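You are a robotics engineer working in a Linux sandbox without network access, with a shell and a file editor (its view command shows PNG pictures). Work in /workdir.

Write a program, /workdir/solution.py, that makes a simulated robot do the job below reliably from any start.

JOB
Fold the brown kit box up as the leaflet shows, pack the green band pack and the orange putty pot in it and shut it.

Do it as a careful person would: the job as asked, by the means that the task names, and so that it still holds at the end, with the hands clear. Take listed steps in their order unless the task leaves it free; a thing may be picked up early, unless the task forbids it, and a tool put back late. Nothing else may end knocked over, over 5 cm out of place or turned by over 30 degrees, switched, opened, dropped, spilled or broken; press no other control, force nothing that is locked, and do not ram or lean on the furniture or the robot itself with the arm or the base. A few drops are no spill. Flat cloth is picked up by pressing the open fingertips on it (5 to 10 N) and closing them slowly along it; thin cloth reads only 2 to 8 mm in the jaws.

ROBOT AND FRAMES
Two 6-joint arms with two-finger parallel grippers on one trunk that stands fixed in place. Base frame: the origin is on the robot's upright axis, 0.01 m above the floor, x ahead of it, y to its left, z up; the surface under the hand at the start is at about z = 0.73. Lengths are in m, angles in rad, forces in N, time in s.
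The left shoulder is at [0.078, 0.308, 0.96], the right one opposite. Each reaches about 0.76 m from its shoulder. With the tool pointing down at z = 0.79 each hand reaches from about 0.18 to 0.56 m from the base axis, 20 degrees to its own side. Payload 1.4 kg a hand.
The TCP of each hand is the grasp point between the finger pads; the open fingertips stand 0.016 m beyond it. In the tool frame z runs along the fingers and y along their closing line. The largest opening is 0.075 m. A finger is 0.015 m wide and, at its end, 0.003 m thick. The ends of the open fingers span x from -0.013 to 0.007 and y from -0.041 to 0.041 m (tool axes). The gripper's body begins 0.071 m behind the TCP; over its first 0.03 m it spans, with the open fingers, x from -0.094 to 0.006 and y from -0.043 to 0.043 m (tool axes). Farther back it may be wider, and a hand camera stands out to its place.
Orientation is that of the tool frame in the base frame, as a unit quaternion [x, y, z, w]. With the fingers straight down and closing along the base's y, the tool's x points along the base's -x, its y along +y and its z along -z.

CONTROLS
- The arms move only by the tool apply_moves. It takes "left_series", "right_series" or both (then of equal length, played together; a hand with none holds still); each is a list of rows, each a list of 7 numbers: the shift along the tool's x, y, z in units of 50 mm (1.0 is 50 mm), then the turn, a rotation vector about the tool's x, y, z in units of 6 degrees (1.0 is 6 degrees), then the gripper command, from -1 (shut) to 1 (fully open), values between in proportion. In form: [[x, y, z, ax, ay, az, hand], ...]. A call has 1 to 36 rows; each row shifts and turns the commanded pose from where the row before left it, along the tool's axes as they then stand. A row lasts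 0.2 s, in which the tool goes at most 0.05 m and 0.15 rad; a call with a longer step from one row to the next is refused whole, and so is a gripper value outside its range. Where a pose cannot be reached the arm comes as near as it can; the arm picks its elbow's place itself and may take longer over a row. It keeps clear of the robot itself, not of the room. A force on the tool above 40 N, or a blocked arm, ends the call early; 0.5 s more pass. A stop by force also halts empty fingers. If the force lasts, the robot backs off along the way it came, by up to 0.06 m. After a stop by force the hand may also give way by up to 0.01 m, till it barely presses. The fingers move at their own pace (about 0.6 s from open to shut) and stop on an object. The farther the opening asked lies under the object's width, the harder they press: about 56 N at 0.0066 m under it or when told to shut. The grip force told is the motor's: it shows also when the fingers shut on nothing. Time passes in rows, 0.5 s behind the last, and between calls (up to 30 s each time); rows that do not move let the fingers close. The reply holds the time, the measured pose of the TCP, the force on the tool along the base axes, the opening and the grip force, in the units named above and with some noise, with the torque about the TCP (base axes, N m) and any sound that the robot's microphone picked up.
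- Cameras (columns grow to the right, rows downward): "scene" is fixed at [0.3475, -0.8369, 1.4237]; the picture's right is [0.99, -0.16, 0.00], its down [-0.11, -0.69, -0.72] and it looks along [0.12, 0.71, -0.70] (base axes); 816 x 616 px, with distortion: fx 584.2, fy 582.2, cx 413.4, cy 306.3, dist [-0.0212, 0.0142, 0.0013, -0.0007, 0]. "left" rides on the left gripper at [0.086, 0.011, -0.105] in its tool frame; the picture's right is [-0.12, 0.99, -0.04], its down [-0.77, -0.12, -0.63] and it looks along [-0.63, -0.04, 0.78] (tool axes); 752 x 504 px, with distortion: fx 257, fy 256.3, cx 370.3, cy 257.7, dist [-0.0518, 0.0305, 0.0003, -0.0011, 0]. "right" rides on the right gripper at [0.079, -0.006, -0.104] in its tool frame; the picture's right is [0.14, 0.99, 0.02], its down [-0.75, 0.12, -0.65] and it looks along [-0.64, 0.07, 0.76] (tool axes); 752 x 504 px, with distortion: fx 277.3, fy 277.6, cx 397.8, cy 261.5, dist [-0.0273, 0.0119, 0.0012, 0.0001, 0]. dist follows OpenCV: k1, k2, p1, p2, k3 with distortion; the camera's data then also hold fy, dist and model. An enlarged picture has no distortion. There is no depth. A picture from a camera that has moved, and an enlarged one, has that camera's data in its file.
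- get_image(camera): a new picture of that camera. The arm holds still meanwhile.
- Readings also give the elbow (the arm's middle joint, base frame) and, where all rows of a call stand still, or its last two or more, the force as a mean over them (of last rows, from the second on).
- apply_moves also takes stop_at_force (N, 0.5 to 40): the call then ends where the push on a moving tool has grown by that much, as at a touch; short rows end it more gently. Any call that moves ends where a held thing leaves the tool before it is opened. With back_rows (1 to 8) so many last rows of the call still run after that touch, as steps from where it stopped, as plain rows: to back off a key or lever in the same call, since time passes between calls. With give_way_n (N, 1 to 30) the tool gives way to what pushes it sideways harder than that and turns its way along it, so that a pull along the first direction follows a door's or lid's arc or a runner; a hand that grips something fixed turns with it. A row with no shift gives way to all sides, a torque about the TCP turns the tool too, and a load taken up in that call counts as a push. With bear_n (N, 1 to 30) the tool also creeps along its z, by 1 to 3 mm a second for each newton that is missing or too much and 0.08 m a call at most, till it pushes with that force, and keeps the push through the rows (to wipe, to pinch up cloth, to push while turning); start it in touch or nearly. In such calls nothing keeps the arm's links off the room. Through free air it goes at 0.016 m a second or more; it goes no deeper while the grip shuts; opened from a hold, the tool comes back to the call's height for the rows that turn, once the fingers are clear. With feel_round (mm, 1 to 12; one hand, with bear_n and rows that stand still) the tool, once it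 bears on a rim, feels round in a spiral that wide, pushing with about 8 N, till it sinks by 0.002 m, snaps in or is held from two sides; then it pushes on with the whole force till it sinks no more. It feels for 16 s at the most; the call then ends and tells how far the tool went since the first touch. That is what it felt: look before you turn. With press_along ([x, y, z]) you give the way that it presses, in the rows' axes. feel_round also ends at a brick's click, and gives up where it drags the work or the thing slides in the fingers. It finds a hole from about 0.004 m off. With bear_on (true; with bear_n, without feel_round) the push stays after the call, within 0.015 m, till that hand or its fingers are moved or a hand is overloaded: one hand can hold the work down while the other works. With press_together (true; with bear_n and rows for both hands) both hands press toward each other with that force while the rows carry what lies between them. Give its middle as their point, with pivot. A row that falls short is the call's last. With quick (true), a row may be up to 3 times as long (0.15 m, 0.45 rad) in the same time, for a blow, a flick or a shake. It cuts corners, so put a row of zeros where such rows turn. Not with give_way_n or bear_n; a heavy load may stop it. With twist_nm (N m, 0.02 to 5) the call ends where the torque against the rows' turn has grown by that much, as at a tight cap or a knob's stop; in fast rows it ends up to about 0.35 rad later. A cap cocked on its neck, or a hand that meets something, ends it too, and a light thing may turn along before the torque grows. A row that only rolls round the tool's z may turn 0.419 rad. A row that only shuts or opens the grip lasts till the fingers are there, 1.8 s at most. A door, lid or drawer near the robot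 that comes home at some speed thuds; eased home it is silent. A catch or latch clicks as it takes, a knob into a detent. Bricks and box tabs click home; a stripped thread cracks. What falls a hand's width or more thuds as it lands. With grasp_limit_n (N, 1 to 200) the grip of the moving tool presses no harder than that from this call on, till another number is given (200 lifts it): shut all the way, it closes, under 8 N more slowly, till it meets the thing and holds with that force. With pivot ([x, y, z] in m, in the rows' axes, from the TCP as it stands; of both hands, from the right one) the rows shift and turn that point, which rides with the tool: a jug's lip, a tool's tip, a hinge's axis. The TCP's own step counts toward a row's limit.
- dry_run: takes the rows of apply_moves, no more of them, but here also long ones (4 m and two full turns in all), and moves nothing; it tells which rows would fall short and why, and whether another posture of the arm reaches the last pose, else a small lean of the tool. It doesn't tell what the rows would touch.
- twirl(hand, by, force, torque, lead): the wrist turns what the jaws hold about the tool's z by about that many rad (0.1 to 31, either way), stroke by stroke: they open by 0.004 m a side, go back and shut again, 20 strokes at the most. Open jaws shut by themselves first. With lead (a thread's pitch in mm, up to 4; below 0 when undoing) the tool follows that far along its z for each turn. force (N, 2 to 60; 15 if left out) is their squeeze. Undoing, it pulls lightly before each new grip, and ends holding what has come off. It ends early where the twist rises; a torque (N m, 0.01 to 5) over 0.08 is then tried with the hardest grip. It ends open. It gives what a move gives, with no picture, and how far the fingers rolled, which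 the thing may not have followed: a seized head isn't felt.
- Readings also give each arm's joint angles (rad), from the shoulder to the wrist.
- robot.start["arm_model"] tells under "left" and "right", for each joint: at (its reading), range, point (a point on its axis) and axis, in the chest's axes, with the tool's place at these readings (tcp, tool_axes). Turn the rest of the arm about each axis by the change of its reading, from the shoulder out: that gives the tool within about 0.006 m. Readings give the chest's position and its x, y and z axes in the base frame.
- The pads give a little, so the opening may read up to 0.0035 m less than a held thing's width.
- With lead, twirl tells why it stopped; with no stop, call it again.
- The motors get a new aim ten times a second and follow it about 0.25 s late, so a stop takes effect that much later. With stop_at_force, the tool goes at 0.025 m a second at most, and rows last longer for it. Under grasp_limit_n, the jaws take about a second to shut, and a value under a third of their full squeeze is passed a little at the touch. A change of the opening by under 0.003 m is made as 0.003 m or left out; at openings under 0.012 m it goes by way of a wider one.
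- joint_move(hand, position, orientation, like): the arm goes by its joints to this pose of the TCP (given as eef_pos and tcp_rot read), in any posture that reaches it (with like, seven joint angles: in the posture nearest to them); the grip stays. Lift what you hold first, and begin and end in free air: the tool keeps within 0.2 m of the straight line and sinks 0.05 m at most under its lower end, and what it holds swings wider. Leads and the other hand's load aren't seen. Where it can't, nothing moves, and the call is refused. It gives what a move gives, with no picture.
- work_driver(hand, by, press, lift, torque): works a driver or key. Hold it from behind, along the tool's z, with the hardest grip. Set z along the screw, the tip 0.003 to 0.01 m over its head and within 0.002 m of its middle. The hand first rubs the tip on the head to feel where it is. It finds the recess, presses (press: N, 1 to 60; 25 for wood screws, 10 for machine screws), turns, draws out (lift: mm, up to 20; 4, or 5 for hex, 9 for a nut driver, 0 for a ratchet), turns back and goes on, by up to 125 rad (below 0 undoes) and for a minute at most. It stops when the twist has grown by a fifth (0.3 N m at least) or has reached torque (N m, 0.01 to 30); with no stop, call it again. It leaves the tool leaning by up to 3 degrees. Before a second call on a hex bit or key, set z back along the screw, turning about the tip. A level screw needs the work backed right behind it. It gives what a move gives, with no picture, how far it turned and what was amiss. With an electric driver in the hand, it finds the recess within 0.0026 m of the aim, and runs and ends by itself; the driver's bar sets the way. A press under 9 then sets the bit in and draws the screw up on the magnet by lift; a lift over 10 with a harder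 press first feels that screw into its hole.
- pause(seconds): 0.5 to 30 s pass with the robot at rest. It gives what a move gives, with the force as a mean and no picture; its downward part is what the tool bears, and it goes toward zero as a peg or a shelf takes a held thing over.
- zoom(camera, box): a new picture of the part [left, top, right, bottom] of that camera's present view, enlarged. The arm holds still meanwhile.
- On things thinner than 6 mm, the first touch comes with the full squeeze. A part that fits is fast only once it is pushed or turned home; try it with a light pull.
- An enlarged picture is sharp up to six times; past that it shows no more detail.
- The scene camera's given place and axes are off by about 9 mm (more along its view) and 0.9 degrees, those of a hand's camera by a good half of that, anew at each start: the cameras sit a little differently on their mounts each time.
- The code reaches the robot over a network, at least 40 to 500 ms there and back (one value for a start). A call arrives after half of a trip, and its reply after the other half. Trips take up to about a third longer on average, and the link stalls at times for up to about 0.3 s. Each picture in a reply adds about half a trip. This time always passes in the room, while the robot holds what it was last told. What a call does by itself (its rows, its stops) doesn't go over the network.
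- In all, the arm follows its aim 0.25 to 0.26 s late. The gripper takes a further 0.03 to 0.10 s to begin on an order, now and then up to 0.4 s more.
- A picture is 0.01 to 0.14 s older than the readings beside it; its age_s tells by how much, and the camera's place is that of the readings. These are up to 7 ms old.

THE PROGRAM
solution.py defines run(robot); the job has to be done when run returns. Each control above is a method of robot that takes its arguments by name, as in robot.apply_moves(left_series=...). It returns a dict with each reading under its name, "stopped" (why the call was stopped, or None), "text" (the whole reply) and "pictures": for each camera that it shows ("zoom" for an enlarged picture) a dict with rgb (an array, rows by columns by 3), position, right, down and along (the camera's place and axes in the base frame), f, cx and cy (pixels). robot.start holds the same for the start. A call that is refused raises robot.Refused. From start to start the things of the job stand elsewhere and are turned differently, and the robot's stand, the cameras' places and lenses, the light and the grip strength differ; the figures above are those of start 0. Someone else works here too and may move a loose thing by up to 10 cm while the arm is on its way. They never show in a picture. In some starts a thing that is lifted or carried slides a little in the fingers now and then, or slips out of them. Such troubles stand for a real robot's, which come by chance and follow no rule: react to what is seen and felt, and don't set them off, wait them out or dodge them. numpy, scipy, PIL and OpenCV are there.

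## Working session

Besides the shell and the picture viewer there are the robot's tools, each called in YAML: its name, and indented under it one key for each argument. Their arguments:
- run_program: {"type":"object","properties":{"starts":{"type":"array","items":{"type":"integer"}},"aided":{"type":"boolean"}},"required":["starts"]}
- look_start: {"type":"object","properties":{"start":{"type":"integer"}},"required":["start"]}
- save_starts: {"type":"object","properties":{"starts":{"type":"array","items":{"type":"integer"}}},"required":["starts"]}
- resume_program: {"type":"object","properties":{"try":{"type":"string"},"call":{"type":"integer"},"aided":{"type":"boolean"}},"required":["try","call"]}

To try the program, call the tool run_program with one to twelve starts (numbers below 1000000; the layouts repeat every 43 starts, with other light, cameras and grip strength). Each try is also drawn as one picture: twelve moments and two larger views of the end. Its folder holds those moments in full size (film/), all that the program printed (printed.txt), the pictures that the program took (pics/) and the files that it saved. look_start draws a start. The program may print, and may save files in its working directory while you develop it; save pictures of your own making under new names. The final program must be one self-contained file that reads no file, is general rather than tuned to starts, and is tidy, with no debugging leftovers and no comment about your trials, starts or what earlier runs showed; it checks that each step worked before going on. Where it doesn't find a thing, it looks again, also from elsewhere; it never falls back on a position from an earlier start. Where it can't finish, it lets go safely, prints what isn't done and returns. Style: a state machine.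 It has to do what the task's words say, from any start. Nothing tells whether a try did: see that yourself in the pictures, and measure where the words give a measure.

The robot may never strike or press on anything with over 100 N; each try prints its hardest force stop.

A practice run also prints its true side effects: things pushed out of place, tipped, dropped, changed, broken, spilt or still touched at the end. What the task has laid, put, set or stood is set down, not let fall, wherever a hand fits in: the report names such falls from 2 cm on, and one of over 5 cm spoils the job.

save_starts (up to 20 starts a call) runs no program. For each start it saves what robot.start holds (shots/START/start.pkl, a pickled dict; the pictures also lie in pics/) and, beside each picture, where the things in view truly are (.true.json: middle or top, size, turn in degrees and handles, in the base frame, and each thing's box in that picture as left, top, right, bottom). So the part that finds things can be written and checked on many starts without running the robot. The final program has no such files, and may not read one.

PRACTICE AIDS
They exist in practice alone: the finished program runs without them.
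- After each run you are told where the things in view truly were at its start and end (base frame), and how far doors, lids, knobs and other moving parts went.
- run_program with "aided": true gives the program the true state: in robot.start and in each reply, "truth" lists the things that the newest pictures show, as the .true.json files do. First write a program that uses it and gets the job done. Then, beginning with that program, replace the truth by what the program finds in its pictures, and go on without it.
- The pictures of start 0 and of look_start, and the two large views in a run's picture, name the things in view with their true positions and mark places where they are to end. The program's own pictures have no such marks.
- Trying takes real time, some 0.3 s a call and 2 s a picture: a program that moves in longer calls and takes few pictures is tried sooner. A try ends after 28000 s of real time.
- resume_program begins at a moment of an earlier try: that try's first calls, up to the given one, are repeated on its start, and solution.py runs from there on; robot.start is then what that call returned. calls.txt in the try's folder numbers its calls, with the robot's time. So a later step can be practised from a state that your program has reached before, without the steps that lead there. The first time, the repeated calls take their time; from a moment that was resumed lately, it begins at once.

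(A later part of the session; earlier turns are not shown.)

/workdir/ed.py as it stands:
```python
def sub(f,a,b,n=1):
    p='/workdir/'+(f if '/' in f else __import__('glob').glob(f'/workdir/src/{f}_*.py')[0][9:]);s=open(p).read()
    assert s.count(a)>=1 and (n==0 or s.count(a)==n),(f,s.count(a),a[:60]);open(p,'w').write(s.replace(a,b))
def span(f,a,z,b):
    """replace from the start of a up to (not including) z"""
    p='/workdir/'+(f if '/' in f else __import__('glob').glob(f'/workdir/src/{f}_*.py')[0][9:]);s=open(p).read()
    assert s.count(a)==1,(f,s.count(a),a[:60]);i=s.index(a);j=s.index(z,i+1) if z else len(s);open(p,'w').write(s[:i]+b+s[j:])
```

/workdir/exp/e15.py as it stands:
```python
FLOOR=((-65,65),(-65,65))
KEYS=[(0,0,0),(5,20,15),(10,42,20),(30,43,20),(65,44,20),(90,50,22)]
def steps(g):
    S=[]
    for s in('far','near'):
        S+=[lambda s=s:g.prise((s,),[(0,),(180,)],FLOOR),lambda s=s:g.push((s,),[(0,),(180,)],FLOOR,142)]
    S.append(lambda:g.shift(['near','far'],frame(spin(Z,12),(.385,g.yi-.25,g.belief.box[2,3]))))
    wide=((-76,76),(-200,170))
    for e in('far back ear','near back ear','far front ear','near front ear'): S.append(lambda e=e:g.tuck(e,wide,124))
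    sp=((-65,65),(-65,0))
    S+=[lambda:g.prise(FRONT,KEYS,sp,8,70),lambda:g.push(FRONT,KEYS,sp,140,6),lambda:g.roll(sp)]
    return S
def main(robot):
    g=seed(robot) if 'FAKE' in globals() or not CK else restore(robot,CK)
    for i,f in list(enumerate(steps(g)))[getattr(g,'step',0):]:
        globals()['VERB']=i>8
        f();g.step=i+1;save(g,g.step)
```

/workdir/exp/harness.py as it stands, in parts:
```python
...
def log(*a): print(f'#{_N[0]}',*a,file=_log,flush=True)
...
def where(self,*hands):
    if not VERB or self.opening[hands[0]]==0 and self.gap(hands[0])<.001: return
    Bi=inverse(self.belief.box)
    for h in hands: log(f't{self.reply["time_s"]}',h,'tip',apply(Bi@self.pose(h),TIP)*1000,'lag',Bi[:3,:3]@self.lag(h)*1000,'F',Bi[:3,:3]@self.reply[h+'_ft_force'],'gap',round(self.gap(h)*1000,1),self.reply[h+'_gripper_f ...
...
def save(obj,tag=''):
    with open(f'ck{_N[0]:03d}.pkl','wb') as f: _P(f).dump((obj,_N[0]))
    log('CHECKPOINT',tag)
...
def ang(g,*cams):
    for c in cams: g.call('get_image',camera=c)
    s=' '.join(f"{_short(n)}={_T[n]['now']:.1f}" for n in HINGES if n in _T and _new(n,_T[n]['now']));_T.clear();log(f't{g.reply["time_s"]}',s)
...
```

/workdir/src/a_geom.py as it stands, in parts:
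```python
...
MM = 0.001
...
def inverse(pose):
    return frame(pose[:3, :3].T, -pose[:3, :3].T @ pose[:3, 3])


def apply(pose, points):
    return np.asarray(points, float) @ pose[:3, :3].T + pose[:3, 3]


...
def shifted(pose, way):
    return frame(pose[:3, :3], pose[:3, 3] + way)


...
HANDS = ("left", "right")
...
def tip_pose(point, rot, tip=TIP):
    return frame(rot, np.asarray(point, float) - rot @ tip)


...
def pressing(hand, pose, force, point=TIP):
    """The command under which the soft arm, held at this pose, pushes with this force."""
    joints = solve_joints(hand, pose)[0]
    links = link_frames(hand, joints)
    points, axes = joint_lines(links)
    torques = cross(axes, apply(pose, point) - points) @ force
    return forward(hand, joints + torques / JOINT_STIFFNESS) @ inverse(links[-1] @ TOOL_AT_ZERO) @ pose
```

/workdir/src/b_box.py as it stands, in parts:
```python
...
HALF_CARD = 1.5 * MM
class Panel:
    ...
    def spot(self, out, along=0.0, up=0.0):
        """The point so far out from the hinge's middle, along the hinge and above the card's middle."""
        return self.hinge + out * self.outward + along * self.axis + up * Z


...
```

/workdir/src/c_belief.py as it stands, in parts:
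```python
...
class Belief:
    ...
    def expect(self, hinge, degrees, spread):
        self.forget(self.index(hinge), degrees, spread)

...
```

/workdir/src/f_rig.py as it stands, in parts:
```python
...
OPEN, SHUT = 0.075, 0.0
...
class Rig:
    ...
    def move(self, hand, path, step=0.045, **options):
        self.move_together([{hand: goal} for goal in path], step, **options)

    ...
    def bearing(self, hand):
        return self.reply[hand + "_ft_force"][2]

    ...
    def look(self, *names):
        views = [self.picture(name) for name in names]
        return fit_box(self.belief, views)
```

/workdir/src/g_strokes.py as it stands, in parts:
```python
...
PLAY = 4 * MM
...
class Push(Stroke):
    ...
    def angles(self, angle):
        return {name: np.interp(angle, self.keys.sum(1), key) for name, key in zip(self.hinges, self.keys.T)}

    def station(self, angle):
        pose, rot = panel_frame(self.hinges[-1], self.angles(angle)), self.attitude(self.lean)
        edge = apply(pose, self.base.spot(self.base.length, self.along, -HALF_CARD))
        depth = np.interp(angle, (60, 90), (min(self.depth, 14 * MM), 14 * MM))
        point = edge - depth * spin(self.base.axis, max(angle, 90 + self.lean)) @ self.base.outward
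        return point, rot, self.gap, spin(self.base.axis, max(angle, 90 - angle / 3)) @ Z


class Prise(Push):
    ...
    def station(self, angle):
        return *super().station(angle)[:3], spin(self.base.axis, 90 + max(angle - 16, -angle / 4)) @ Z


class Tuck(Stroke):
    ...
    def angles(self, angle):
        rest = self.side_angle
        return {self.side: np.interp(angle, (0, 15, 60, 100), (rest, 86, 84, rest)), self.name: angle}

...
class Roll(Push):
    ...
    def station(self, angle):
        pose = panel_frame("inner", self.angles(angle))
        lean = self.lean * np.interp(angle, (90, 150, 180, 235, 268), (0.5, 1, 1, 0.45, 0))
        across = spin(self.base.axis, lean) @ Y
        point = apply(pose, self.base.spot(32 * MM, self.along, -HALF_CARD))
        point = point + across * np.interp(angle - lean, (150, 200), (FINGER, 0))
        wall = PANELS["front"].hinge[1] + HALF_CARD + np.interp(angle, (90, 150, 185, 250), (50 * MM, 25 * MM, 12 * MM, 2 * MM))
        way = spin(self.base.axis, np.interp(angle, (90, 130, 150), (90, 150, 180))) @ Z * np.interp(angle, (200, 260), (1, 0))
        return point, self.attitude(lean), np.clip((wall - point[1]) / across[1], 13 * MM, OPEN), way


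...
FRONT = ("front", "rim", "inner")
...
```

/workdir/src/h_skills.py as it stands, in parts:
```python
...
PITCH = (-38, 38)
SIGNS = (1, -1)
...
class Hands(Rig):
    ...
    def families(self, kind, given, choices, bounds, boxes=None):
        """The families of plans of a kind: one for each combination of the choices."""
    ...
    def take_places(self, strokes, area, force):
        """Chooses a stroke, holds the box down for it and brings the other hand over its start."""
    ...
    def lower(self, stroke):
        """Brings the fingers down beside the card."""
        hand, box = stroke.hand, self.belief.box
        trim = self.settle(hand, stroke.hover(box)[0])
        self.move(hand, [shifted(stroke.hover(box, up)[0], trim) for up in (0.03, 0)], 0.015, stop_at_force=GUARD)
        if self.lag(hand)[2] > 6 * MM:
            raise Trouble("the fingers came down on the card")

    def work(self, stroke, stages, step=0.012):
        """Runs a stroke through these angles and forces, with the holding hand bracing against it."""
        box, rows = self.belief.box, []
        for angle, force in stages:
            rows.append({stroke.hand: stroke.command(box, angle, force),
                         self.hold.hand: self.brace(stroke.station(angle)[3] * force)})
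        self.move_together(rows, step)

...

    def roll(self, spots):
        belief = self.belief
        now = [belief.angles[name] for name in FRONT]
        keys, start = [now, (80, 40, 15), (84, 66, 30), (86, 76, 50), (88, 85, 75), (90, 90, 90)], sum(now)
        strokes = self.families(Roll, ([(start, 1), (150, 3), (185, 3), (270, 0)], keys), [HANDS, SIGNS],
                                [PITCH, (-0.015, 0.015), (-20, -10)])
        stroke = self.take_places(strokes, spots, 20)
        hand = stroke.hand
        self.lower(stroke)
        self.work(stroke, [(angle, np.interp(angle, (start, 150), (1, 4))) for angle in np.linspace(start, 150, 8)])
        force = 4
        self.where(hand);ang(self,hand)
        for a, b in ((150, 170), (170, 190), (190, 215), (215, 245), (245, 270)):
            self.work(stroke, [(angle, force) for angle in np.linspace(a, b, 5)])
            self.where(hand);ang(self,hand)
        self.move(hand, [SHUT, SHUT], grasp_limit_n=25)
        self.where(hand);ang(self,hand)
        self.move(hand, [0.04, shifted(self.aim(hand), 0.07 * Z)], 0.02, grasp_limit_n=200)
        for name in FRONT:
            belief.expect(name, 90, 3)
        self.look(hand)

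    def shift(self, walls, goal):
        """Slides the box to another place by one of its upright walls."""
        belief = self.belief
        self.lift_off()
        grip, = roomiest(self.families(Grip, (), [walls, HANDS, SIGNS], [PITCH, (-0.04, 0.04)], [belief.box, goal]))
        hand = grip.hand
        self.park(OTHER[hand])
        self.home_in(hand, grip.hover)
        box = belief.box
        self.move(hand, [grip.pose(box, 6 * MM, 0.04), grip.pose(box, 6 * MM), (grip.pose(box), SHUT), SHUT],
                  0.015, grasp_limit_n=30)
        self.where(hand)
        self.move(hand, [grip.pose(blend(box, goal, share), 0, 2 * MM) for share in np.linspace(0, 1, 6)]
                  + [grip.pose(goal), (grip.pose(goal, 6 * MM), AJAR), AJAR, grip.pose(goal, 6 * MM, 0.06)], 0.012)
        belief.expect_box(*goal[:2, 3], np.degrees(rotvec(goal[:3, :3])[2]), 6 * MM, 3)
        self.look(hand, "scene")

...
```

```bash
cd /workdir && ls runs/036_start0 | head -80; ls runs/036_start0/pics | tail -30; cat dev.py montage.py
```

```text
calls.txt
ck195.pkl
ck225.pkl
ck251.pkl
ck284.pkl
ck305.pkl
film
film.png
fit170.pkl
fit178.pkl
fit180.pkl
fit195.pkl
fit199.pkl
fit210.pkl
fit225.pkl
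fit229.pkl
fit238.pkl
fit251.pkl
fit255.pkl
fit257.pkl
fit264.pkl
fit284.pkl
fit286.pkl
fit305.pkl
log.txt
pics
printed.txt
solution.py
318_left.json
318_left.png
320_left.json
320_left.png
322_left.json
322_left.png
324_left.json
324_left.png
326_left.json
326_left.png
329_left.json
329_left.png
331_left.json
331_left.png
337_left.json
337_left.png
339_left.json
339_left.png
341_left.json
341_left.png
343_left.json
343_left.png
345_left.json
345_left.png
347_left.json
347_left.png
349_left.json
349_left.png
351_left.json
351_left.png
import glob,pickle,sys,json,time,os
for f in sorted(glob.glob('/workdir/src/[a-z]_*.py')): exec(compile(open(f).read(),f,'exec'))
np.set_printoptions(precision=2,suppress=True,linewidth=200)
def dbg(view,scale=1):
    im=view.rgb[...,::-1].copy();sk,miss,top,met=view.debug
    for p,f,m in zip(sk.pixels,sk.free,met):
        cv2.circle(im,tuple(int(round(x*16)) for x in p),20,((0,255,0) if f else (255,255,0)) if m else ((0,0,255) if f else (255,0,255)),-1,cv2.LINE_AA,4)
    return im
def tile(ims,cols=3,w=600,out='/workdir/tmp/m.png'):
    h=max(int(i.shape[0]*w/i.shape[1]) for i in ims);rows=(len(ims)+cols-1)//cols;M=np.zeros((rows*h,cols*w,3),'u1')
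    for k,i in enumerate(ims):
        i=cv2.resize(i,(w,int(i.shape[0]*w/i.shape[1])),interpolation=cv2.INTER_AREA);M[k//cols*h:k//cols*h+i.shape[0],k%cols*w:k%cols*w+w]=i
    cv2.imwrite(out,M)
def vset(d):
    v=View.__new__(View);d=dict(d);v.rgb=cv2.imdecode(d.pop('jpg'),1);v.hidden=cv2.imdecode(d.pop('hid'),0);v.__dict__.update(d);v.smooth=cv2.GaussianBlur(v.rgb.astype(np.float32),(0,0),0.8)+8;return v
def loadfit(f):
    d=pickle.load(open(f,'rb'));b=Belief.__new__(Belief);b.__dict__.update(d['belief']);return b,[vset(v) for v in d['views']],d
import sys
from PIL import Image, ImageDraw
def montage(files,out,cols=3,w=640,labels=None):
    ims=[Image.open(f).convert('RGB') if isinstance(f,str) else f for f in files]
    h=int(w*ims[0].height/ims[0].width)
    rows=(len(ims)+cols-1)//cols
    M=Image.new('RGB',(cols*w,rows*h))
    for i,im in enumerate(ims):
        im=im.resize((w,h),Image.LANCZOS)
        d=ImageDraw.Draw(im); d.text((3,3),labels[i] if labels else (files[i][-40:] if isinstance(files[i],str) else str(i)),fill=(255,255,0))
        M.paste(im,((i%cols)*w,(i//cols)*h))
    M.save(out)
if __name__=='__main__':
    montage(sys.argv[4:],sys.argv[1],int(sys.argv[2]),int(sys.argv[3]))
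```

```bash
cd /workdir && python3 montage.py tmp/m.png 3 620 runs/036_start0/pics/{331,337,339,343,347,351}_left.png; ls start0/pics
```

```text
000_left.json
000_left.png
000_right.json
000_right.png
000_scene.json
000_scene.png
```

View /workdir/tmp/m.png

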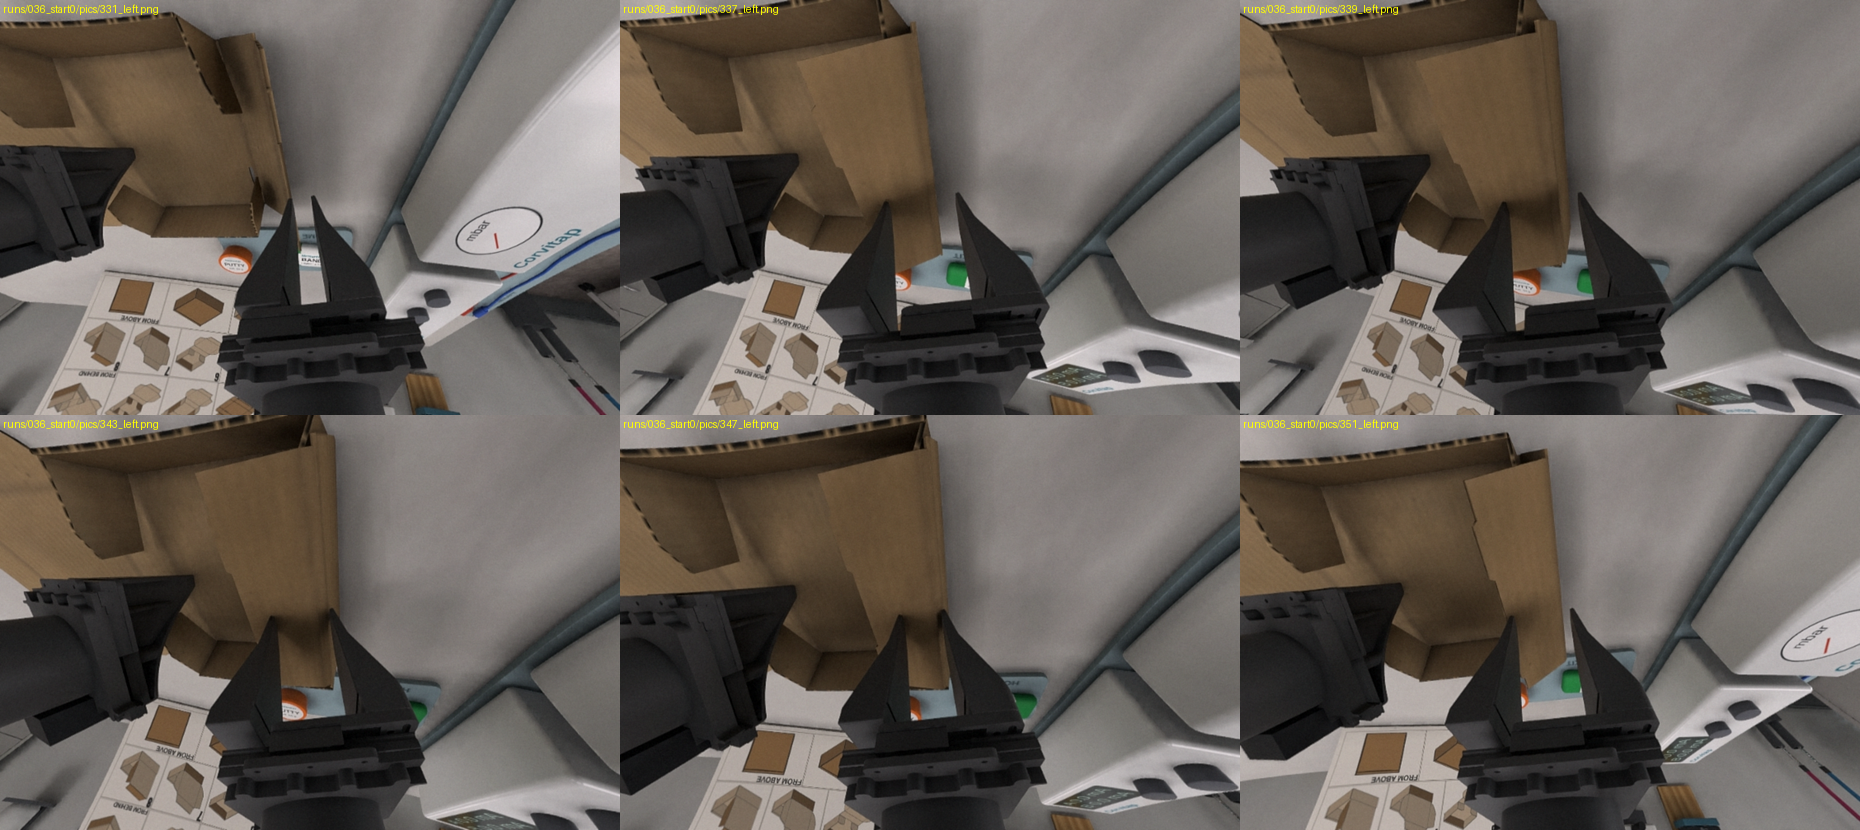

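View /workdir/start0/pics/000_scene.png

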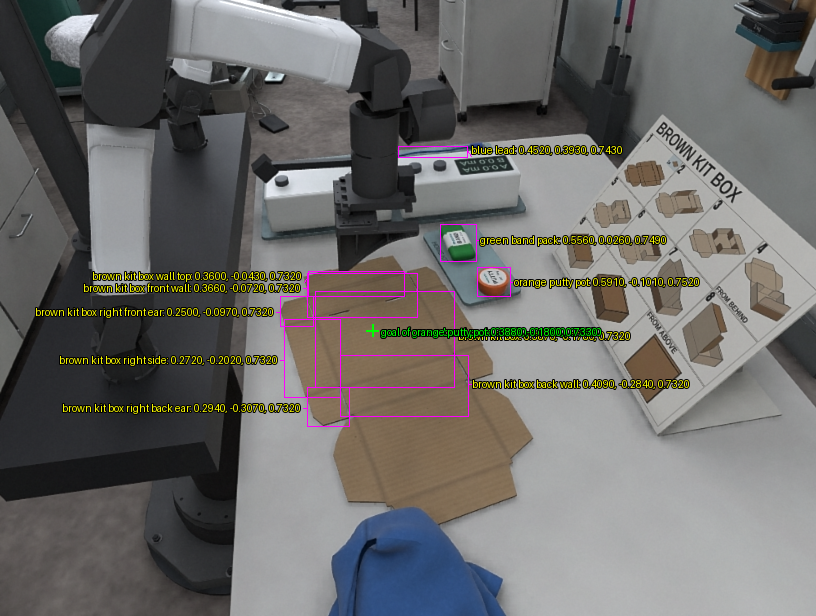

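```bash
cd /workdir && python3 - <<'E'
from ed import *
span('h','    def roll(self, spots):','    def shift(','''    def roll(self, spots):
        belief = self.belief
        now = [belief.angles[name] for name in FRONT]
        keys, start = [now, (72, 40, 15), (82, 48, 20), (84, 60, 36), (86, 72, 57), (88, 85, 77), (90, 90, 90)], sum(now)
        strokes = self.families(Roll, ([(start, 1), (150, 3), (185, 3), (270, 0)], keys), [HANDS, SIGNS],
                                [PITCH, (-0.015, 0.015), (-16, -8)])
        stroke = self.take_places(strokes, spots, 20)
        hand, box = stroke.hand, belief.box
        self.lower(stroke)
        self.work(stroke, [(angle, np.interp(angle, (start, 130), (1, 2.5))) for angle in np.linspace(start, 130, 7)])
        self.where(hand);ang(self,hand)
        outward = 0
        for angle in range(138, 271, 6):
            point, rot, gap, way = stroke.station(angle)
            pose = box @ tip_pose(point, rot, stroke.tip(gap))
            self.move(hand, [(pressing(hand, pose, box[:3, :3] @ (outward * Y + 3 * way[2] * Z), stroke.tip(gap)), gap)], 0.008)
            miss = point - apply(inverse(box) @ self.pose(hand), stroke.tip(self.gap(hand)))
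            log('roll', angle, round(outward, 1), miss[1:] * 1000, round(self.gap(hand) * 1000), self.bearing(hand), self.reply[hand + '_gripper_force'])
            if angle % 12 == 6: ang(self, hand)
            outward = np.clip(outward + 110 * miss[1], -3, 6)
        self.move(hand, [SHUT, SHUT], grasp_limit_n=25)
        self.where(hand);ang(self,hand)
        self.move(hand, [self.pose(hand), 0.04, shifted(self.pose(hand), 0.07 * Z)], 0.02, grasp_limit_n=200)
        for name in FRONT:
            belief.expect(name, 90, 3)
        self.look(hand)

''')
E
./mk exp/e15.py 036_start0/ck284.pkl
```

```text
(no output)
```

resume_program:
  try: "036_start0"
  call: 284
  aided: true

```text
start 0: the program ran to its end; ended at 561 s after 46 calls; force stops 0; side effects: kit box is still touched; picture: runs/037_start0/film.png
truly, at the start (base frame, m): brown kit box middle [0.387, -0.178, 0.732], turned -168.0 degrees; green band pack middle [0.556, 0.026, 0.749], turned 94.0 degrees; brown kit box inside top [0.388, -0.18, 0.733], turned -168.0 degrees; orange putty pot middle [0.591, -0.101, 0.752], turned 96.0 degrees; blue lead middle [0.452, 0.393, 0.743]; brown kit box right side middle [0.272, -0.202, 0.732], turned to -0.0 degrees (shut 90.0, open 0.0); red lead middle [0.452, 0.361, 0.743]; brown kit box back wall middle [0.409, -0.284, 0.732], turned to 0.0 degrees (shut 90.0, open 0.0); brown kit box right back ear middle [0.294, -0.307, 0.732], turned to -0.0 degrees (shut 90.0, open 0.0); black lead middle [0.453, 0.33, 0.743]; brown kit box front wall middle [0.366, -0.072, 0.732], turned to 0.1 degrees (shut 90.0, open 0.0); brown kit box right front ear middle [0.25, -0.097, 0.732], turned to 0.1 degrees (shut 90.0, open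 0.0); blue plug middle [0.223, 0.39, 0.747], turned 90.0 degrees; red plug middle [0.224, 0.359, 0.747], turned -88.0 degrees; yellow lead middle [0.453, 0.299, 0.743]; brown kit box wall top middle [0.36, -0.043, 0.732], turned to 0.0 degrees (shut 90.0, open 0.0)
truly, at the end (base frame, m): brown kit box middle [0.399, -0.148, 0.732], turned -168.0 degrees; green band pack middle [0.556, 0.026, 0.749], turned 94.0 degrees; brown kit box inside top [0.399, -0.15, 0.733], turned -168.0 degrees; orange putty pot middle [0.591, -0.101, 0.752], turned 96.0 degrees; brown kit box back wall middle [0.421, -0.254, 0.732], turned to 0.0 degrees (shut 90.0, open 0.0); brown kit box inner wall middle [0.38, -0.059, 0.794], turned to 72.2 degrees (shut 90.0, open 0.0); brown kit box right back ear middle [0.349, -0.248, 0.763], turned to 72.6 degrees (shut 90.0, open 0.0); brown kit box wall top middle [0.375, -0.037, 0.778], turned to 25.1 degrees (shut 90.0, open 0.0); brown kit box left back ear middle [0.485, -0.22, 0.763], turned to 71.8 degrees (shut 90.0, open 0.0); brown kit box front wall middle [0.379, -0.053, 0.753], turned to 53.6 degrees (shut 90.0, open 0.0); brown kit box left front ear middle [0.449, -0.053, 0.763], turned to 80.9 degrees (shut 90.0, open 0.0); brown kit box right front ear middle [0.315, -0.081, 0.763], turned to 79.5 degrees (shut 90.0, open 0.0); brown kit box right side middle [0.304, -0.168, 0.758], turned to 78.9 degrees (shut 90.0, open 0.0); brown kit box left side middle [0.493, -0.129, 0.758], turned to 78.8 degrees (shut 90.0, open 0.0); brown kit box lid middle [0.442, -0.355, 0.732], turned to -0.0 degrees (shut 90.0, open 0.0); brown kit box right lid wing middle [0.338, -0.381, 0.732], turned to 0.0 degrees (shut 90.0, open 0.0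)
truly, parts that move: brown kit box right side turns from 90 (shut) to 0 (open) degrees: -0 at the start, -0 to 89.1 on the way, 78.9 at the end; brown kit box back wall turns from 90 (shut) to 0 (open) degrees: 0 at the start, 0 to 0.1 on the way, 0 at the end; brown kit box right back ear turns from 90 (shut) to 0 (open) degrees: -0 at the start, -0 to 72.7 on the way, 72.6 at the end; brown kit box front wall turns from 90 (shut) to 0 (open) degrees: 0.1 at the start, -0.6 to 94.4 on the way, 53.6 at the end; brown kit box right front ear turns from 90 (shut) to 0 (open) degrees: 0.1 at the start, -1.2 to 133.4 on the way, 79.5 at the end; brown kit box wall top turns from 90 (shut) to 0 (open) degrees: 0 at the start, -0.3 to 52.7 on the way, 25.1 at the end; brown kit box inner wall turns from 90 (shut) to 0 (open) degrees: 0.2 at the start, 0 to 125.5 on the way, 72.2 at the end; brown kit box left back ear turns from 90 (shut) to 0 (open) degrees: 71.9 at the start, 71.8 to 71.9 on the way, 71.8 at the end
```

```bash
cd /workdir && ./L
```

```text
/workdir/runs/037_start0
#284 roomiest 10.3 -1 Roll left inner at-1 f1 p-1 g0 Hold right [-1 -65] lean [-24 -12] x [-0.9 0]
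#286 fit l138/138 box [386 -151 735] 11.5 d [-14 -1 3] 0 front=40/40 rim=25/25 inner=8/8 near=75/74 nfe=77/77 nbe=73/73 far=75/74 ffe=82/81 fbe=72/72
#290 t526.9 left tip [5.7 96 79.7] lag [0.3 5.1 2] F [-4 6.7 2.7] gap 39.5 0.0 tilt [-2.5 9.2] front=73.9 rim=39.3 inner=12.9 nfe=84.0
#292 roll 138 0 [-3.7 1] 44 3.9 0.1 rim=43.1
#294 roll 144 -0.4 [-3.3 1.7] 47 4.4 0.0
#295 roll 150 -0.8 [-0.8 0.5] 50 3.6 0.1 front=83.1 rim=45.8 inner=15.5 nfe=92.8
#297 roll 156 -0.9 [-0.2 -1.1] 50 5.1 0.0
#298 roll 162 -0.9 [2.1 -2.2] 50 5.0 0.1 front=89.0 nfe=102.4
#300 roll 168 -0.7 [2.5 -3.9] 50 6.2 0.0
#301 roll 174 -0.4 [4.7 -4.4] 50 6.6 0.6 front=94.2 inner=17.6 near=76.0 nfe=111.3 far=76.8 ffe=110.2
#303 roll 180 0.1 [4.4 -5.1] 47 8.4 1.7
#304 roll 186 0.6 [4 -6.6] 47 9.9 0.7 rim=49.9 inner=21.3 nfe=114.1 ffe=112.9
#306 roll 192 1.1 [4 -8.1] 47 13.3 0.3
#307 roll 198 1.5 [4.1 -9.8] 44 14.3 1.0 inner=26.2 near=79.7 far=80.0
#309 roll 204 2.0 [4.6 -11.8] 44 17.0 0.9
#310 roll 210 2.5 [5.1 -14] 41 18.9 1.0 inner=29.9 nfe=116.2
#312 roll 216 3.0 [5.6 -15.2] 39 19.5 1.0
#313 roll 222 3.6 [5.5 -15.8] 36 20.8 1.4 inner=37.4 near=82.3 far=82.4
#315 roll 228 4.2 [5.9 -16.4] 35 23.7 10.8
#316 roll 234 4.9 [6.3 -18.3] 33 24.8 16.5 rim=41.5 inner=52.4
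#318 roll 240 5.6 [4.9 -18.6] 30 24.3 16.2
#319 roll 246 6.0 [6.2 -20.2] 29 25.6 27.2 front=91.6 rim=19.2 inner=83.5 near=84.7 nfe=110.1
#321 roll 252 6.0 [4.8 -19.9] 26 27.0 32.0
#322 roll 258 6.0 [-5.7 -5.4] 18 6.5 2.6 rim=43.8 inner=125.4 near=89.0 nfe=89.9 far=89.0
#324 roll 264 5.4 [-3.4 -5.1] 16 6.5 2.5
#325 roll 270 5.0 [-1.3 -5.3] 13 5.7 2.2 
#327 t557.9 left tip [3.2 81.8 25.7] lag [8.5 -33.1 5.7] F [-3.5 0.6 4.3] gap 9.5 20.2 tilt [-1.4 -0.4] rim=52.7
#330 fit l120/122 box [387 -150 735] 11.5 d [-12 -2 3] 0 front=54/54 rim=25/25 inner=72/72 near=80/79 nfe=80/80 far=78/79 ffe=82
#330 CHECKPOINT 12
```

```bash
cd /workdir && python3 montage.py tmp/m.png 3 620 $(ls runs/037_start0/pics/*_left.png | tail -9 | sed -n '1p;4p;5p;6p;8p;9p')
```

```text
(no output)
```

View /workdir/tmp/m.png

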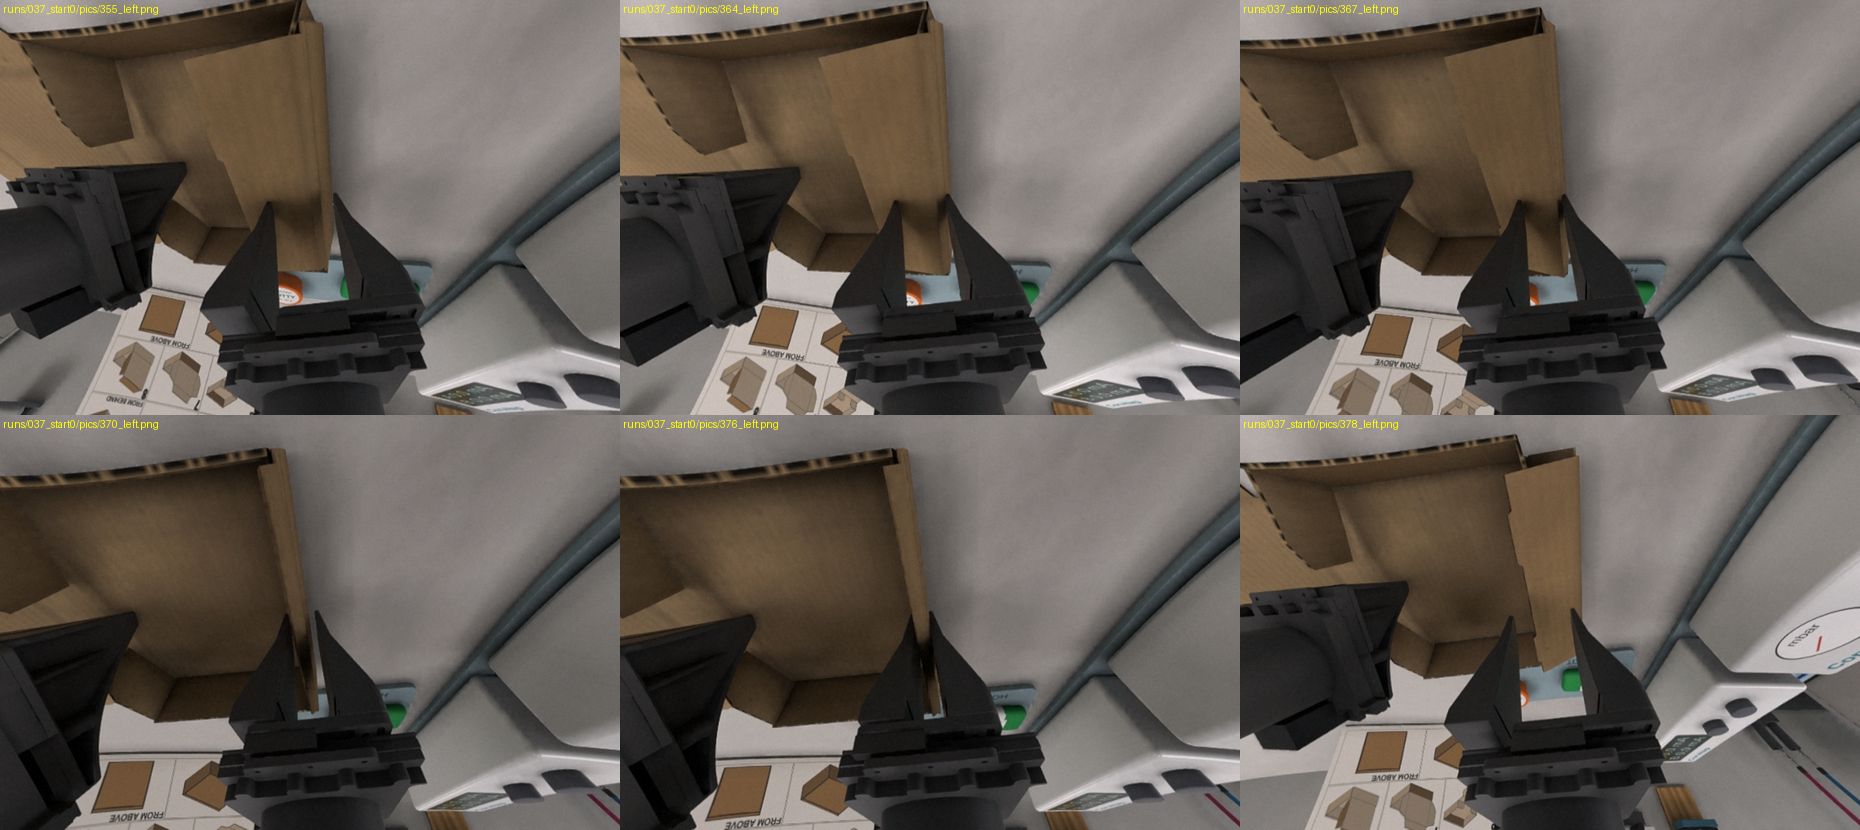

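```bash
cd /workdir && python3 - <<'E'
from ed import *
span('h','        outward = 0\n','    def shift(','''        outward = 0
        for angle in range(138, 271, 6):
            point, rot, gap, way = stroke.station(angle)
            point = point + PLAY * Y * np.interp(angle, (230, 260), (1, 0))
            pose = box @ tip_pose(point, rot, stroke.tip(gap))
            push = outward + np.interp(angle, (138, 165), (0, 2))
            self.move(hand, [(pressing(hand, pose, box[:3, :3] @ (push * Y + 3 * way[2] * Z), stroke.tip(gap)), gap)], 0.008)
            miss = point - apply(inverse(box) @ self.pose(hand), stroke.tip(self.gap(hand)))
            log('roll', angle, round(push, 1), miss[1:] * 1000, round(self.gap(hand) * 1000), self.bearing(hand), self.reply[hand + '_gripper_force'])
            if angle % 12 == 6: ang(self, hand)
            outward = np.clip(outward + 110 * miss[1], -2, 4)
        self.move(hand, [(box @ tip_pose((0, 0.078, 0.026), rot), 0.013), SHUT], 0.01, grasp_limit_n=14)
        self.where(hand);ang(self,hand);self.rot=rot;save(self)
        for z in range(15,-26,-8):
            self.move(hand, [box @ tip_pose((0, 0.078, z*MM), rot)], 0.004)
            self.where(hand);ang(self,hand)
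            if self.bearing(hand)>28: break
        self.move(hand, [self.pose(hand), 0.04, shifted(self.pose(hand), 0.07 * Z)], 0.02, grasp_limit_n=200)
        for name in FRONT:
            belief.expect(name, 90, 3)
        self.look(hand)

''')
E
./mk exp/e15.py 036_start0/ck284.pkl
```

```text
(no output)
```

resume_program:
  try: "036_start0"
  call: 284
  aided: true

```text
start 0: the program ran to its end; ended at 569 s after 48 calls; force stops 0; side effects: kit box is still touched; picture: runs/038_start0/film.png
truly, at the start (base frame, m): brown kit box middle [0.387, -0.178, 0.732], turned -168.0 degrees; green band pack middle [0.556, 0.026, 0.749], turned 94.0 degrees; brown kit box inside top [0.388, -0.18, 0.733], turned -168.0 degrees; orange putty pot middle [0.591, -0.101, 0.752], turned 96.0 degrees; blue lead middle [0.452, 0.393, 0.743]; brown kit box right side middle [0.272, -0.202, 0.732], turned to -0.0 degrees (shut 90.0, open 0.0); red lead middle [0.452, 0.361, 0.743]; brown kit box back wall middle [0.409, -0.284, 0.732], turned to 0.0 degrees (shut 90.0, open 0.0); brown kit box right back ear middle [0.294, -0.307, 0.732], turned to -0.0 degrees (shut 90.0, open 0.0); black lead middle [0.453, 0.33, 0.743]; brown kit box front wall middle [0.366, -0.072, 0.732], turned to 0.1 degrees (shut 90.0, open 0.0); brown kit box right front ear middle [0.25, -0.097, 0.732], turned to 0.1 degrees (shut 90.0, open 0.0); blue plug middle [0.223, 0.39, 0.747], turned 90.0 degrees; red plug middle [0.224, 0.359, 0.747], turned -88.0 degrees; yellow lead middle [0.453, 0.299, 0.743]; brown kit box wall top middle [0.36, -0.043, 0.732], turned to 0.0 degrees (shut 90.0, open 0.0)
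truly, at the end (base frame, m): brown kit box middle [0.399, -0.15, 0.732], turned -168.0 degrees; green band pack middle [0.556, 0.026, 0.749], turned 94.0 degrees; brown kit box inside top [0.4, -0.152, 0.733], turned -168.0 degrees; orange putty pot middle [0.591, -0.101, 0.752], turned 96.0 degrees; brown kit box back wall middle [0.421, -0.256, 0.732], turned to 0.0 degrees (shut 90.0, open 0.0); brown kit box right back ear middle [0.349, -0.249, 0.763], turned to 72.6 degrees (shut 90.0, open 0.0); brown kit box inner wall middle [0.38, -0.06, 0.795], turned to 62.8 degrees (shut 90.0, open 0.0); brown kit box left back ear middle [0.485, -0.222, 0.763], turned to 71.8 degrees (shut 90.0, open 0.0); brown kit box wall top middle [0.376, -0.039, 0.778], turned to 30.1 degrees (shut 90.0, open 0.0); brown kit box front wall middle [0.379, -0.055, 0.753], turned to 53.5 degrees (shut 90.0, open 0.0); brown kit box right side middle [0.305, -0.17, 0.758], turned to 78.9 degrees (shut 90.0, open 0.0); brown kit box left front ear middle [0.449, -0.055, 0.763], turned to 80.9 degrees (shut 90.0, open 0.0); brown kit box right front ear middle [0.315, -0.082, 0.763], turned to 79.5 degrees (shut 90.0, open 0.0); brown kit box left side middle [0.494, -0.131, 0.758], turned to 78.8 degrees (shut 90.0, open 0.0); brown kit box lid middle [0.442, -0.357, 0.732], turned to -0.0 degrees (shut 90.0, open 0.0); brown kit box right lid wing middle [0.338, -0.382, 0.732], turned to 0.0 degrees (shut 90.0, open 0.0)
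truly, parts that move: brown kit box right side turns from 90 (shut) to 0 (open) degrees: -0 at the start, -0 to 88.4 on the way, 78.9 at the end; brown kit box back wall turns from 90 (shut) to 0 (open) degrees: 0 at the start, 0 to 0 on the way, 0 at the end; brown kit box right back ear turns from 90 (shut) to 0 (open) degrees: -0 at the start, -0 to 72.6 on the way, 72.6 at the end; brown kit box front wall turns from 90 (shut) to 0 (open) degrees: 0.1 at the start, 0.1 to 94.4 on the way, 53.5 at the end; brown kit box right front ear turns from 90 (shut) to 0 (open) degrees: 0.1 at the start, 0.1 to 116.9 on the way, 79.5 at the end; brown kit box wall top turns from 90 (shut) to 0 (open) degrees: 0 at the start, 0 to 54.4 on the way, 30.1 at the end; brown kit box inner wall turns from 90 (shut) to 0 (open) degrees: 8 at the start, 8 to 79.9 on the way, 62.8 at the end; brown kit box left back ear turns from 90 (shut) to 0 (open) degrees: 71.9 at the start, 71.8 to 71.9 on the way, 71.8 at the end
```

```bash
cd /workdir && ./L
```

```text
/workdir/runs/038_start0
#284 roomiest 10.3 -1 Roll left inner at-1 f1 p-1 g0 Hold right [-1 -65] lean [-24 -12] x [-0.9 0]
#286 fit l138/139 box [386 -151 735] 11.5 d [-14 -1 3] 0 front=40/40 rim=25/25 inner=8/8 near=75/74 nfe=77/77 nbe=73/73 far=75/74 ffe=82/81 fbe=72/72
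#290 t527.3 left tip [5.8 96.2 79.5] lag [0.4 5.3 1.8] F [-3.4 7 1.5] gap 39.5 0.0 tilt [-2.5 9.3] front=73.6 rim=39.1 inner=12.8 nfe=83.9 ffe=84.2
#292 roll 138 0.0 [-4.3 3.8] 44 1.9 0.2 rim=43.9 inner=15.1
#294 roll 144 -0.0 [-6.4 2.1] 47 3.0 0.0
#295 roll 150 -0.3 [-5.9 0.8] 49 4.4 0.0 front=79.1
#297 roll 156 -0.5 [-2.9 -0.6] 50 4.3 0.0
#298 roll 162 -0.2 [-0.8 -1.7] 50 5.6 0.1 front=86.7 nfe=98.1 ffe=97.1
#300 roll 168 0.0 [-0 -3] 50 7.0 0.8
#301 roll 174 0.0 [2.4 -4.1] 50 7.8 0.6 front=91.9 rim=46.8 inner=17.4 nfe=107.7 ffe=106.6
#303 roll 180 0.3 [3.9 -4.7] 47 8.4 0.8
#304 roll 186 0.7 [4.2 -6.6] 47 10.1 0.3 front=94.3 rim=49.5 inner=19.9 near=77.6 nfe=113.4 far=78.2 ffe=112.2
#306 roll 192 1.2 [4 -8.4] 47 13.4 0.6
#307 roll 198 1.6 [4 -9.9] 44 14.1 1.4 rim=53.3 inner=22.5
#309 roll 204 2.0 [4.4 -12.2] 44 16.6 1.0
#310 roll 210 2.5 [4.9 -14.1] 41 17.6 0.9 inner=25.3 near=80.4 nfe=116.1 far=80.7 ffe=114.8
#312 roll 216 3.1 [6 -15.8] 39 20.3 1.7
#313 roll 222 3.7 [5.6 -15.9] 36 21.3 2.0 inner=30.8
#315 roll 228 4.3 [6.9 -17.4] 33 23.5 2.3
#316 roll 234 5.1 [7.6 -19] 32 24.6 7.7 inner=36.1 near=83.4 far=83.4
#318 roll 240 5.9 [7.2 -19.6] 30 24.6 16.3
#319 roll 246 6.0 [3.4 -20.1] 23 25.2 17.6 front=92.1 inner=40.1
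#321 roll 252 6.0 [5 -20.1] 24 25.7 16.7
#322 roll 258 6.0 [6.2 -21.6] 23 26.2 30.1 inner=44.8 near=85.7 far=85.5
#324 roll 264 6.0 [5.9 -21.3] 21 26.0 32.1
#325 roll 270 6.0 [6.8 -22.2] 19 26.6 33.5 rim=26.1 inner=79.9 nfe=110.4 ffe=109.0
#327 t564.5 left tip [0.9 71.1 46.7] lag [1 -7 21.4] F [4.1 2.6 24.2] gap 19.4 17.4 tilt [-0.8 2.6] rim=30.8 near=88.2 far=87.6
#328 CHECKPOINT 
#329 t566.0 left tip [0.3 72.9 41] lag [0.3 -5 26.5] F [3.9 -0.4 31.6] gap 19.0 15.3 tilt [-0.6 2] 
#332 fit l134/138 box [386 -153 735] 11.2 d [-13 -3 3] -1 front=54/54 inner=63/63 near=80/79 nfe=80/80 far=78/79 ffe=82/81
#332 CHECKPOINT 12
```

```bash
cd /workdir && python3 - <<'E'
from ed import *
sub('g',"self.base.spot(32 * MM, self.along, -HALF_CARD))","self.base.spot(np.interp(angle, (90, 140), (38 * MM, 32 * MM)), self.along, -HALF_CARD))")
sub('h',"(72, 40, 15), (82, 48, 20), (84, 60, 36), (86, 72, 57), (88, 85, 77)","(74, 40, 15), (80, 48, 22), (80, 58, 42), (82, 66, 67), (87, 80, 83)")
sub('h',"np.clip(outward + 110 * miss[1], -2, 4)","np.clip(outward + 110 * miss[1], 0, 5)")
sub('h',"np.interp(angle, (138, 165), (0, 2))","np.interp(angle, (138, 170), (-1, 0))")
E
./mk exp/e15.py 036_start0/ck284.pkl
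```

```text
(no output)
```

resume_program:
  try: "036_start0"
  call: 284
  aided: true

```text
start 0: the program ran to its end; ended at 566 s after 48 calls; force stops 0; side effects: kit box is still touched; picture: runs/039_start0/film.png
truly, at the start (base frame, m): brown kit box middle [0.387, -0.178, 0.732], turned -168.0 degrees; green band pack middle [0.556, 0.026, 0.749], turned 94.0 degrees; brown kit box inside top [0.388, -0.18, 0.733], turned -168.0 degrees; orange putty pot middle [0.591, -0.101, 0.752], turned 96.0 degrees; blue lead middle [0.452, 0.393, 0.743]; brown kit box right side middle [0.272, -0.202, 0.732], turned to -0.0 degrees (shut 90.0, open 0.0); red lead middle [0.452, 0.361, 0.743]; brown kit box back wall middle [0.409, -0.284, 0.732], turned to 0.0 degrees (shut 90.0, open 0.0); brown kit box right back ear middle [0.294, -0.307, 0.732], turned to -0.0 degrees (shut 90.0, open 0.0); black lead middle [0.453, 0.33, 0.743]; brown kit box front wall middle [0.366, -0.072, 0.732], turned to 0.1 degrees (shut 90.0, open 0.0); brown kit box right front ear middle [0.25, -0.097, 0.732], turned to 0.1 degrees (shut 90.0, open 0.0); blue plug middle [0.223, 0.39, 0.747], turned 90.0 degrees; red plug middle [0.224, 0.359, 0.747], turned -88.0 degrees; yellow lead middle [0.453, 0.299, 0.743]; brown kit box wall top middle [0.36, -0.043, 0.732], turned to 0.0 degrees (shut 90.0, open 0.0)
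truly, at the end (base frame, m): brown kit box middle [0.399, -0.15, 0.732], turned -168.0 degrees; green band pack middle [0.556, 0.026, 0.749], turned 94.0 degrees; brown kit box inside top [0.4, -0.152, 0.733], turned -168.0 degrees; orange putty pot middle [0.591, -0.101, 0.752], turned 96.0 degrees; brown kit box back wall middle [0.421, -0.256, 0.732], turned to 0.1 degrees (shut 90.0, open 0.0); brown kit box inner wall middle [0.379, -0.052, 0.803], turned to 9.6 degrees (shut 90.0, open 0.0); brown kit box right back ear middle [0.349, -0.249, 0.763], turned to 72.6 degrees (shut 90.0, open 0.0); brown kit box left back ear middle [0.485, -0.222, 0.763], turned to 71.8 degrees (shut 90.0, open 0.0); brown kit box wall top middle [0.376, -0.039, 0.777], turned to 54.3 degrees (shut 90.0, open 0.0); brown kit box front wall middle [0.379, -0.054, 0.753], turned to 52.2 degrees (shut 90.0, open 0.0); brown kit box right side middle [0.305, -0.17, 0.758], turned to 78.9 degrees (shut 90.0, open 0.0); brown kit box left front ear middle [0.449, -0.055, 0.763], turned to 80.9 degrees (shut 90.0, open 0.0); brown kit box right front ear middle [0.315, -0.082, 0.763], turned to 79.0 degrees (shut 90.0, open 0.0); brown kit box left side middle [0.494, -0.13, 0.758], turned to 78.8 degrees (shut 90.0, open 0.0); brown kit box lid middle [0.442, -0.357, 0.732], turned to -0.1 degrees (shut 90.0, open 0.0); brown kit box right lid wing middle [0.338, -0.382, 0.732], turned to 0.0 degrees (shut 90.0, open 0.0)
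truly, parts that move: brown kit box right side turns from 90 (shut) to 0 (open) degrees: -0 at the start, -0 to 90.8 on the way, 78.9 at the end; brown kit box back wall turns from 90 (shut) to 0 (open) degrees: 0 at the start, 0 to 0.1 on the way, 0.1 at the end; brown kit box right back ear turns from 90 (shut) to 0 (open) degrees: -0 at the start, -0 to 72.6 on the way, 72.6 at the end; brown kit box front wall turns from 90 (shut) to 0 (open) degrees: 0.1 at the start, 0.1 to 91.8 on the way, 52.2 at the end; brown kit box right front ear turns from 90 (shut) to 0 (open) degrees: 0.1 at the start, 0.1 to 120.5 on the way, 79 at the end; brown kit box wall top turns from 90 (shut) to 0 (open) degrees: 0 at the start, 0 to 92.3 on the way, 54.3 at the end; brown kit box inner wall turns from 90 (shut) to 0 (open) degrees: 8 at the start, 8 to 22.1 on the way, 9.6 at the end; brown kit box left back ear turns from 90 (shut) to 0 (open) degrees: 71.9 at the start, 71.8 to 71.9 on the way, 71.8 at the end
```

```bash
cd /workdir && ./L
```

```text
/workdir/runs/039_start0
#284 roomiest 10.3 -1 Roll left inner at-1 f1 p-1 g0 Hold right [-1 -65] lean [-24 -12] x [-0.9 0]
#286 fit l143/144 box [386 -151 735] 11.5 d [-14 -1 3] 0 front=40/40 rim=25/25 inner=8/8 near=75/74 nfe=77/77 nbe=73/73 far=75/74 ffe=82/81 fbe=72/72
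#290 t527.1 left tip [5.9 93.2 80.7] lag [0.4 3.1 2.1] F [-1.8 5.7 2.5] gap 40.7 0.1 tilt [-2.3 9.5] front=70.8 rim=44.7 inner=15.4 nfe=82.8 ffe=83.2
#292 roll 138 -1.0 [2.6 1.8] 44 3.1 0.0 rim=50.0 inner=17.6
#294 roll 144 -0.5 [-0.8 0.7] 44 4.4 0.0
#295 roll 150 -0.4 [-1.5 0.4] 47 5.0 0.3 rim=55.2
#297 roll 156 -0.4 [-2 -1] 47 4.8 0.0
#298 roll 162 -0.2 [-0.7 -2.5] 47 6.4 0.1 front=75.5 nfe=89.0 ffe=87.9
#300 roll 168 -0.1 [1.9 -3.7] 47 7.3 0.6
#301 roll 174 0.2 [3.4 -4.9] 44 8.4 0.4 front=80.9 rim=57.8 nfe=99.2 ffe=97.9
#303 roll 180 0.6 [6 -6.2] 44 8.0 1.1
#304 roll 186 1.2 [6.6 -7.2] 41 9.3 1.6 front=85.9 inner=19.9 near=76.4 nfe=108.5 far=77.1 ffe=107.1
#306 roll 192 2.0 [8.9 -8.2] 41 9.8 2.0
#307 roll 198 2.9 [10.3 -10.3] 41 12.3 2.3 front=89.9 rim=60.0 near=78.6 nfe=115.5 ffe=113.9
#309 roll 204 4.1 [10.4 -11.8] 40 14.5 3.4
#310 roll 210 5.0 [9 -12.4] 37 17.3 4.1 far=80.6
#312 roll 216 5.0 [9.2 -14.2] 35 19.4 7.2
#313 roll 222 5.0 [8.1 -15.8] 33 20.7 5.8 rim=63.2 inner=22.1 near=81.4 nfe=117.9 ffe=116.1
#315 roll 228 5.0 [8.1 -17.8] 32 22.0 6.3
#316 roll 234 5.0 [7.4 -19.2] 29 25.5 7.1 far=83.4
#318 roll 240 5.0 [5.8 -20.3] 26 25.1 5.9
#319 roll 246 5.0 [5.5 -20] 24 25.5 10.7 rim=67.9 near=85.5 nfe=120.4 ffe=119.0
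#321 roll 252 5.0 [6.7 -21] 24 26.0 22.4
#322 roll 258 5.0 [0 -20.8] 15 26.0 10.8 rim=75.3 inner=15.0 far=86.8
#324 roll 264 5.0 [2 -21.6] 15 27.0 10.3
#325 roll 270 5.0 [-6.7 -20.9] 14 27.4 6.2 front=78.0 rim=91.8 near=90.8 nfe=96.9 far=90.8 ffe=98.0
#327 t561.5 left tip [1.6 81.3 47.3] lag [1.6 3.5 21.4] F [3.8 5.7 27] gap 13.3 11.3 tilt [-0.9 -0] nfe=89.0 ffe=90.1
#328 CHECKPOINT 
#329 t563.0 left tip [0.2 83.2 41.3] lag [0.2 5.4 26.4] F [5.1 2.3 33.5] gap 12.9 10.6 tilt [-0.6 -0.4] 
#332 fit l94/104 box [386 -153 735] 11.3 d [-13 -3 3] -1 front=53/52 rim=55/54 inner=10/10 near=80/79 nfe=79/79 far=79/79 ffe=82/81
#332 CHECKPOINT 12
```

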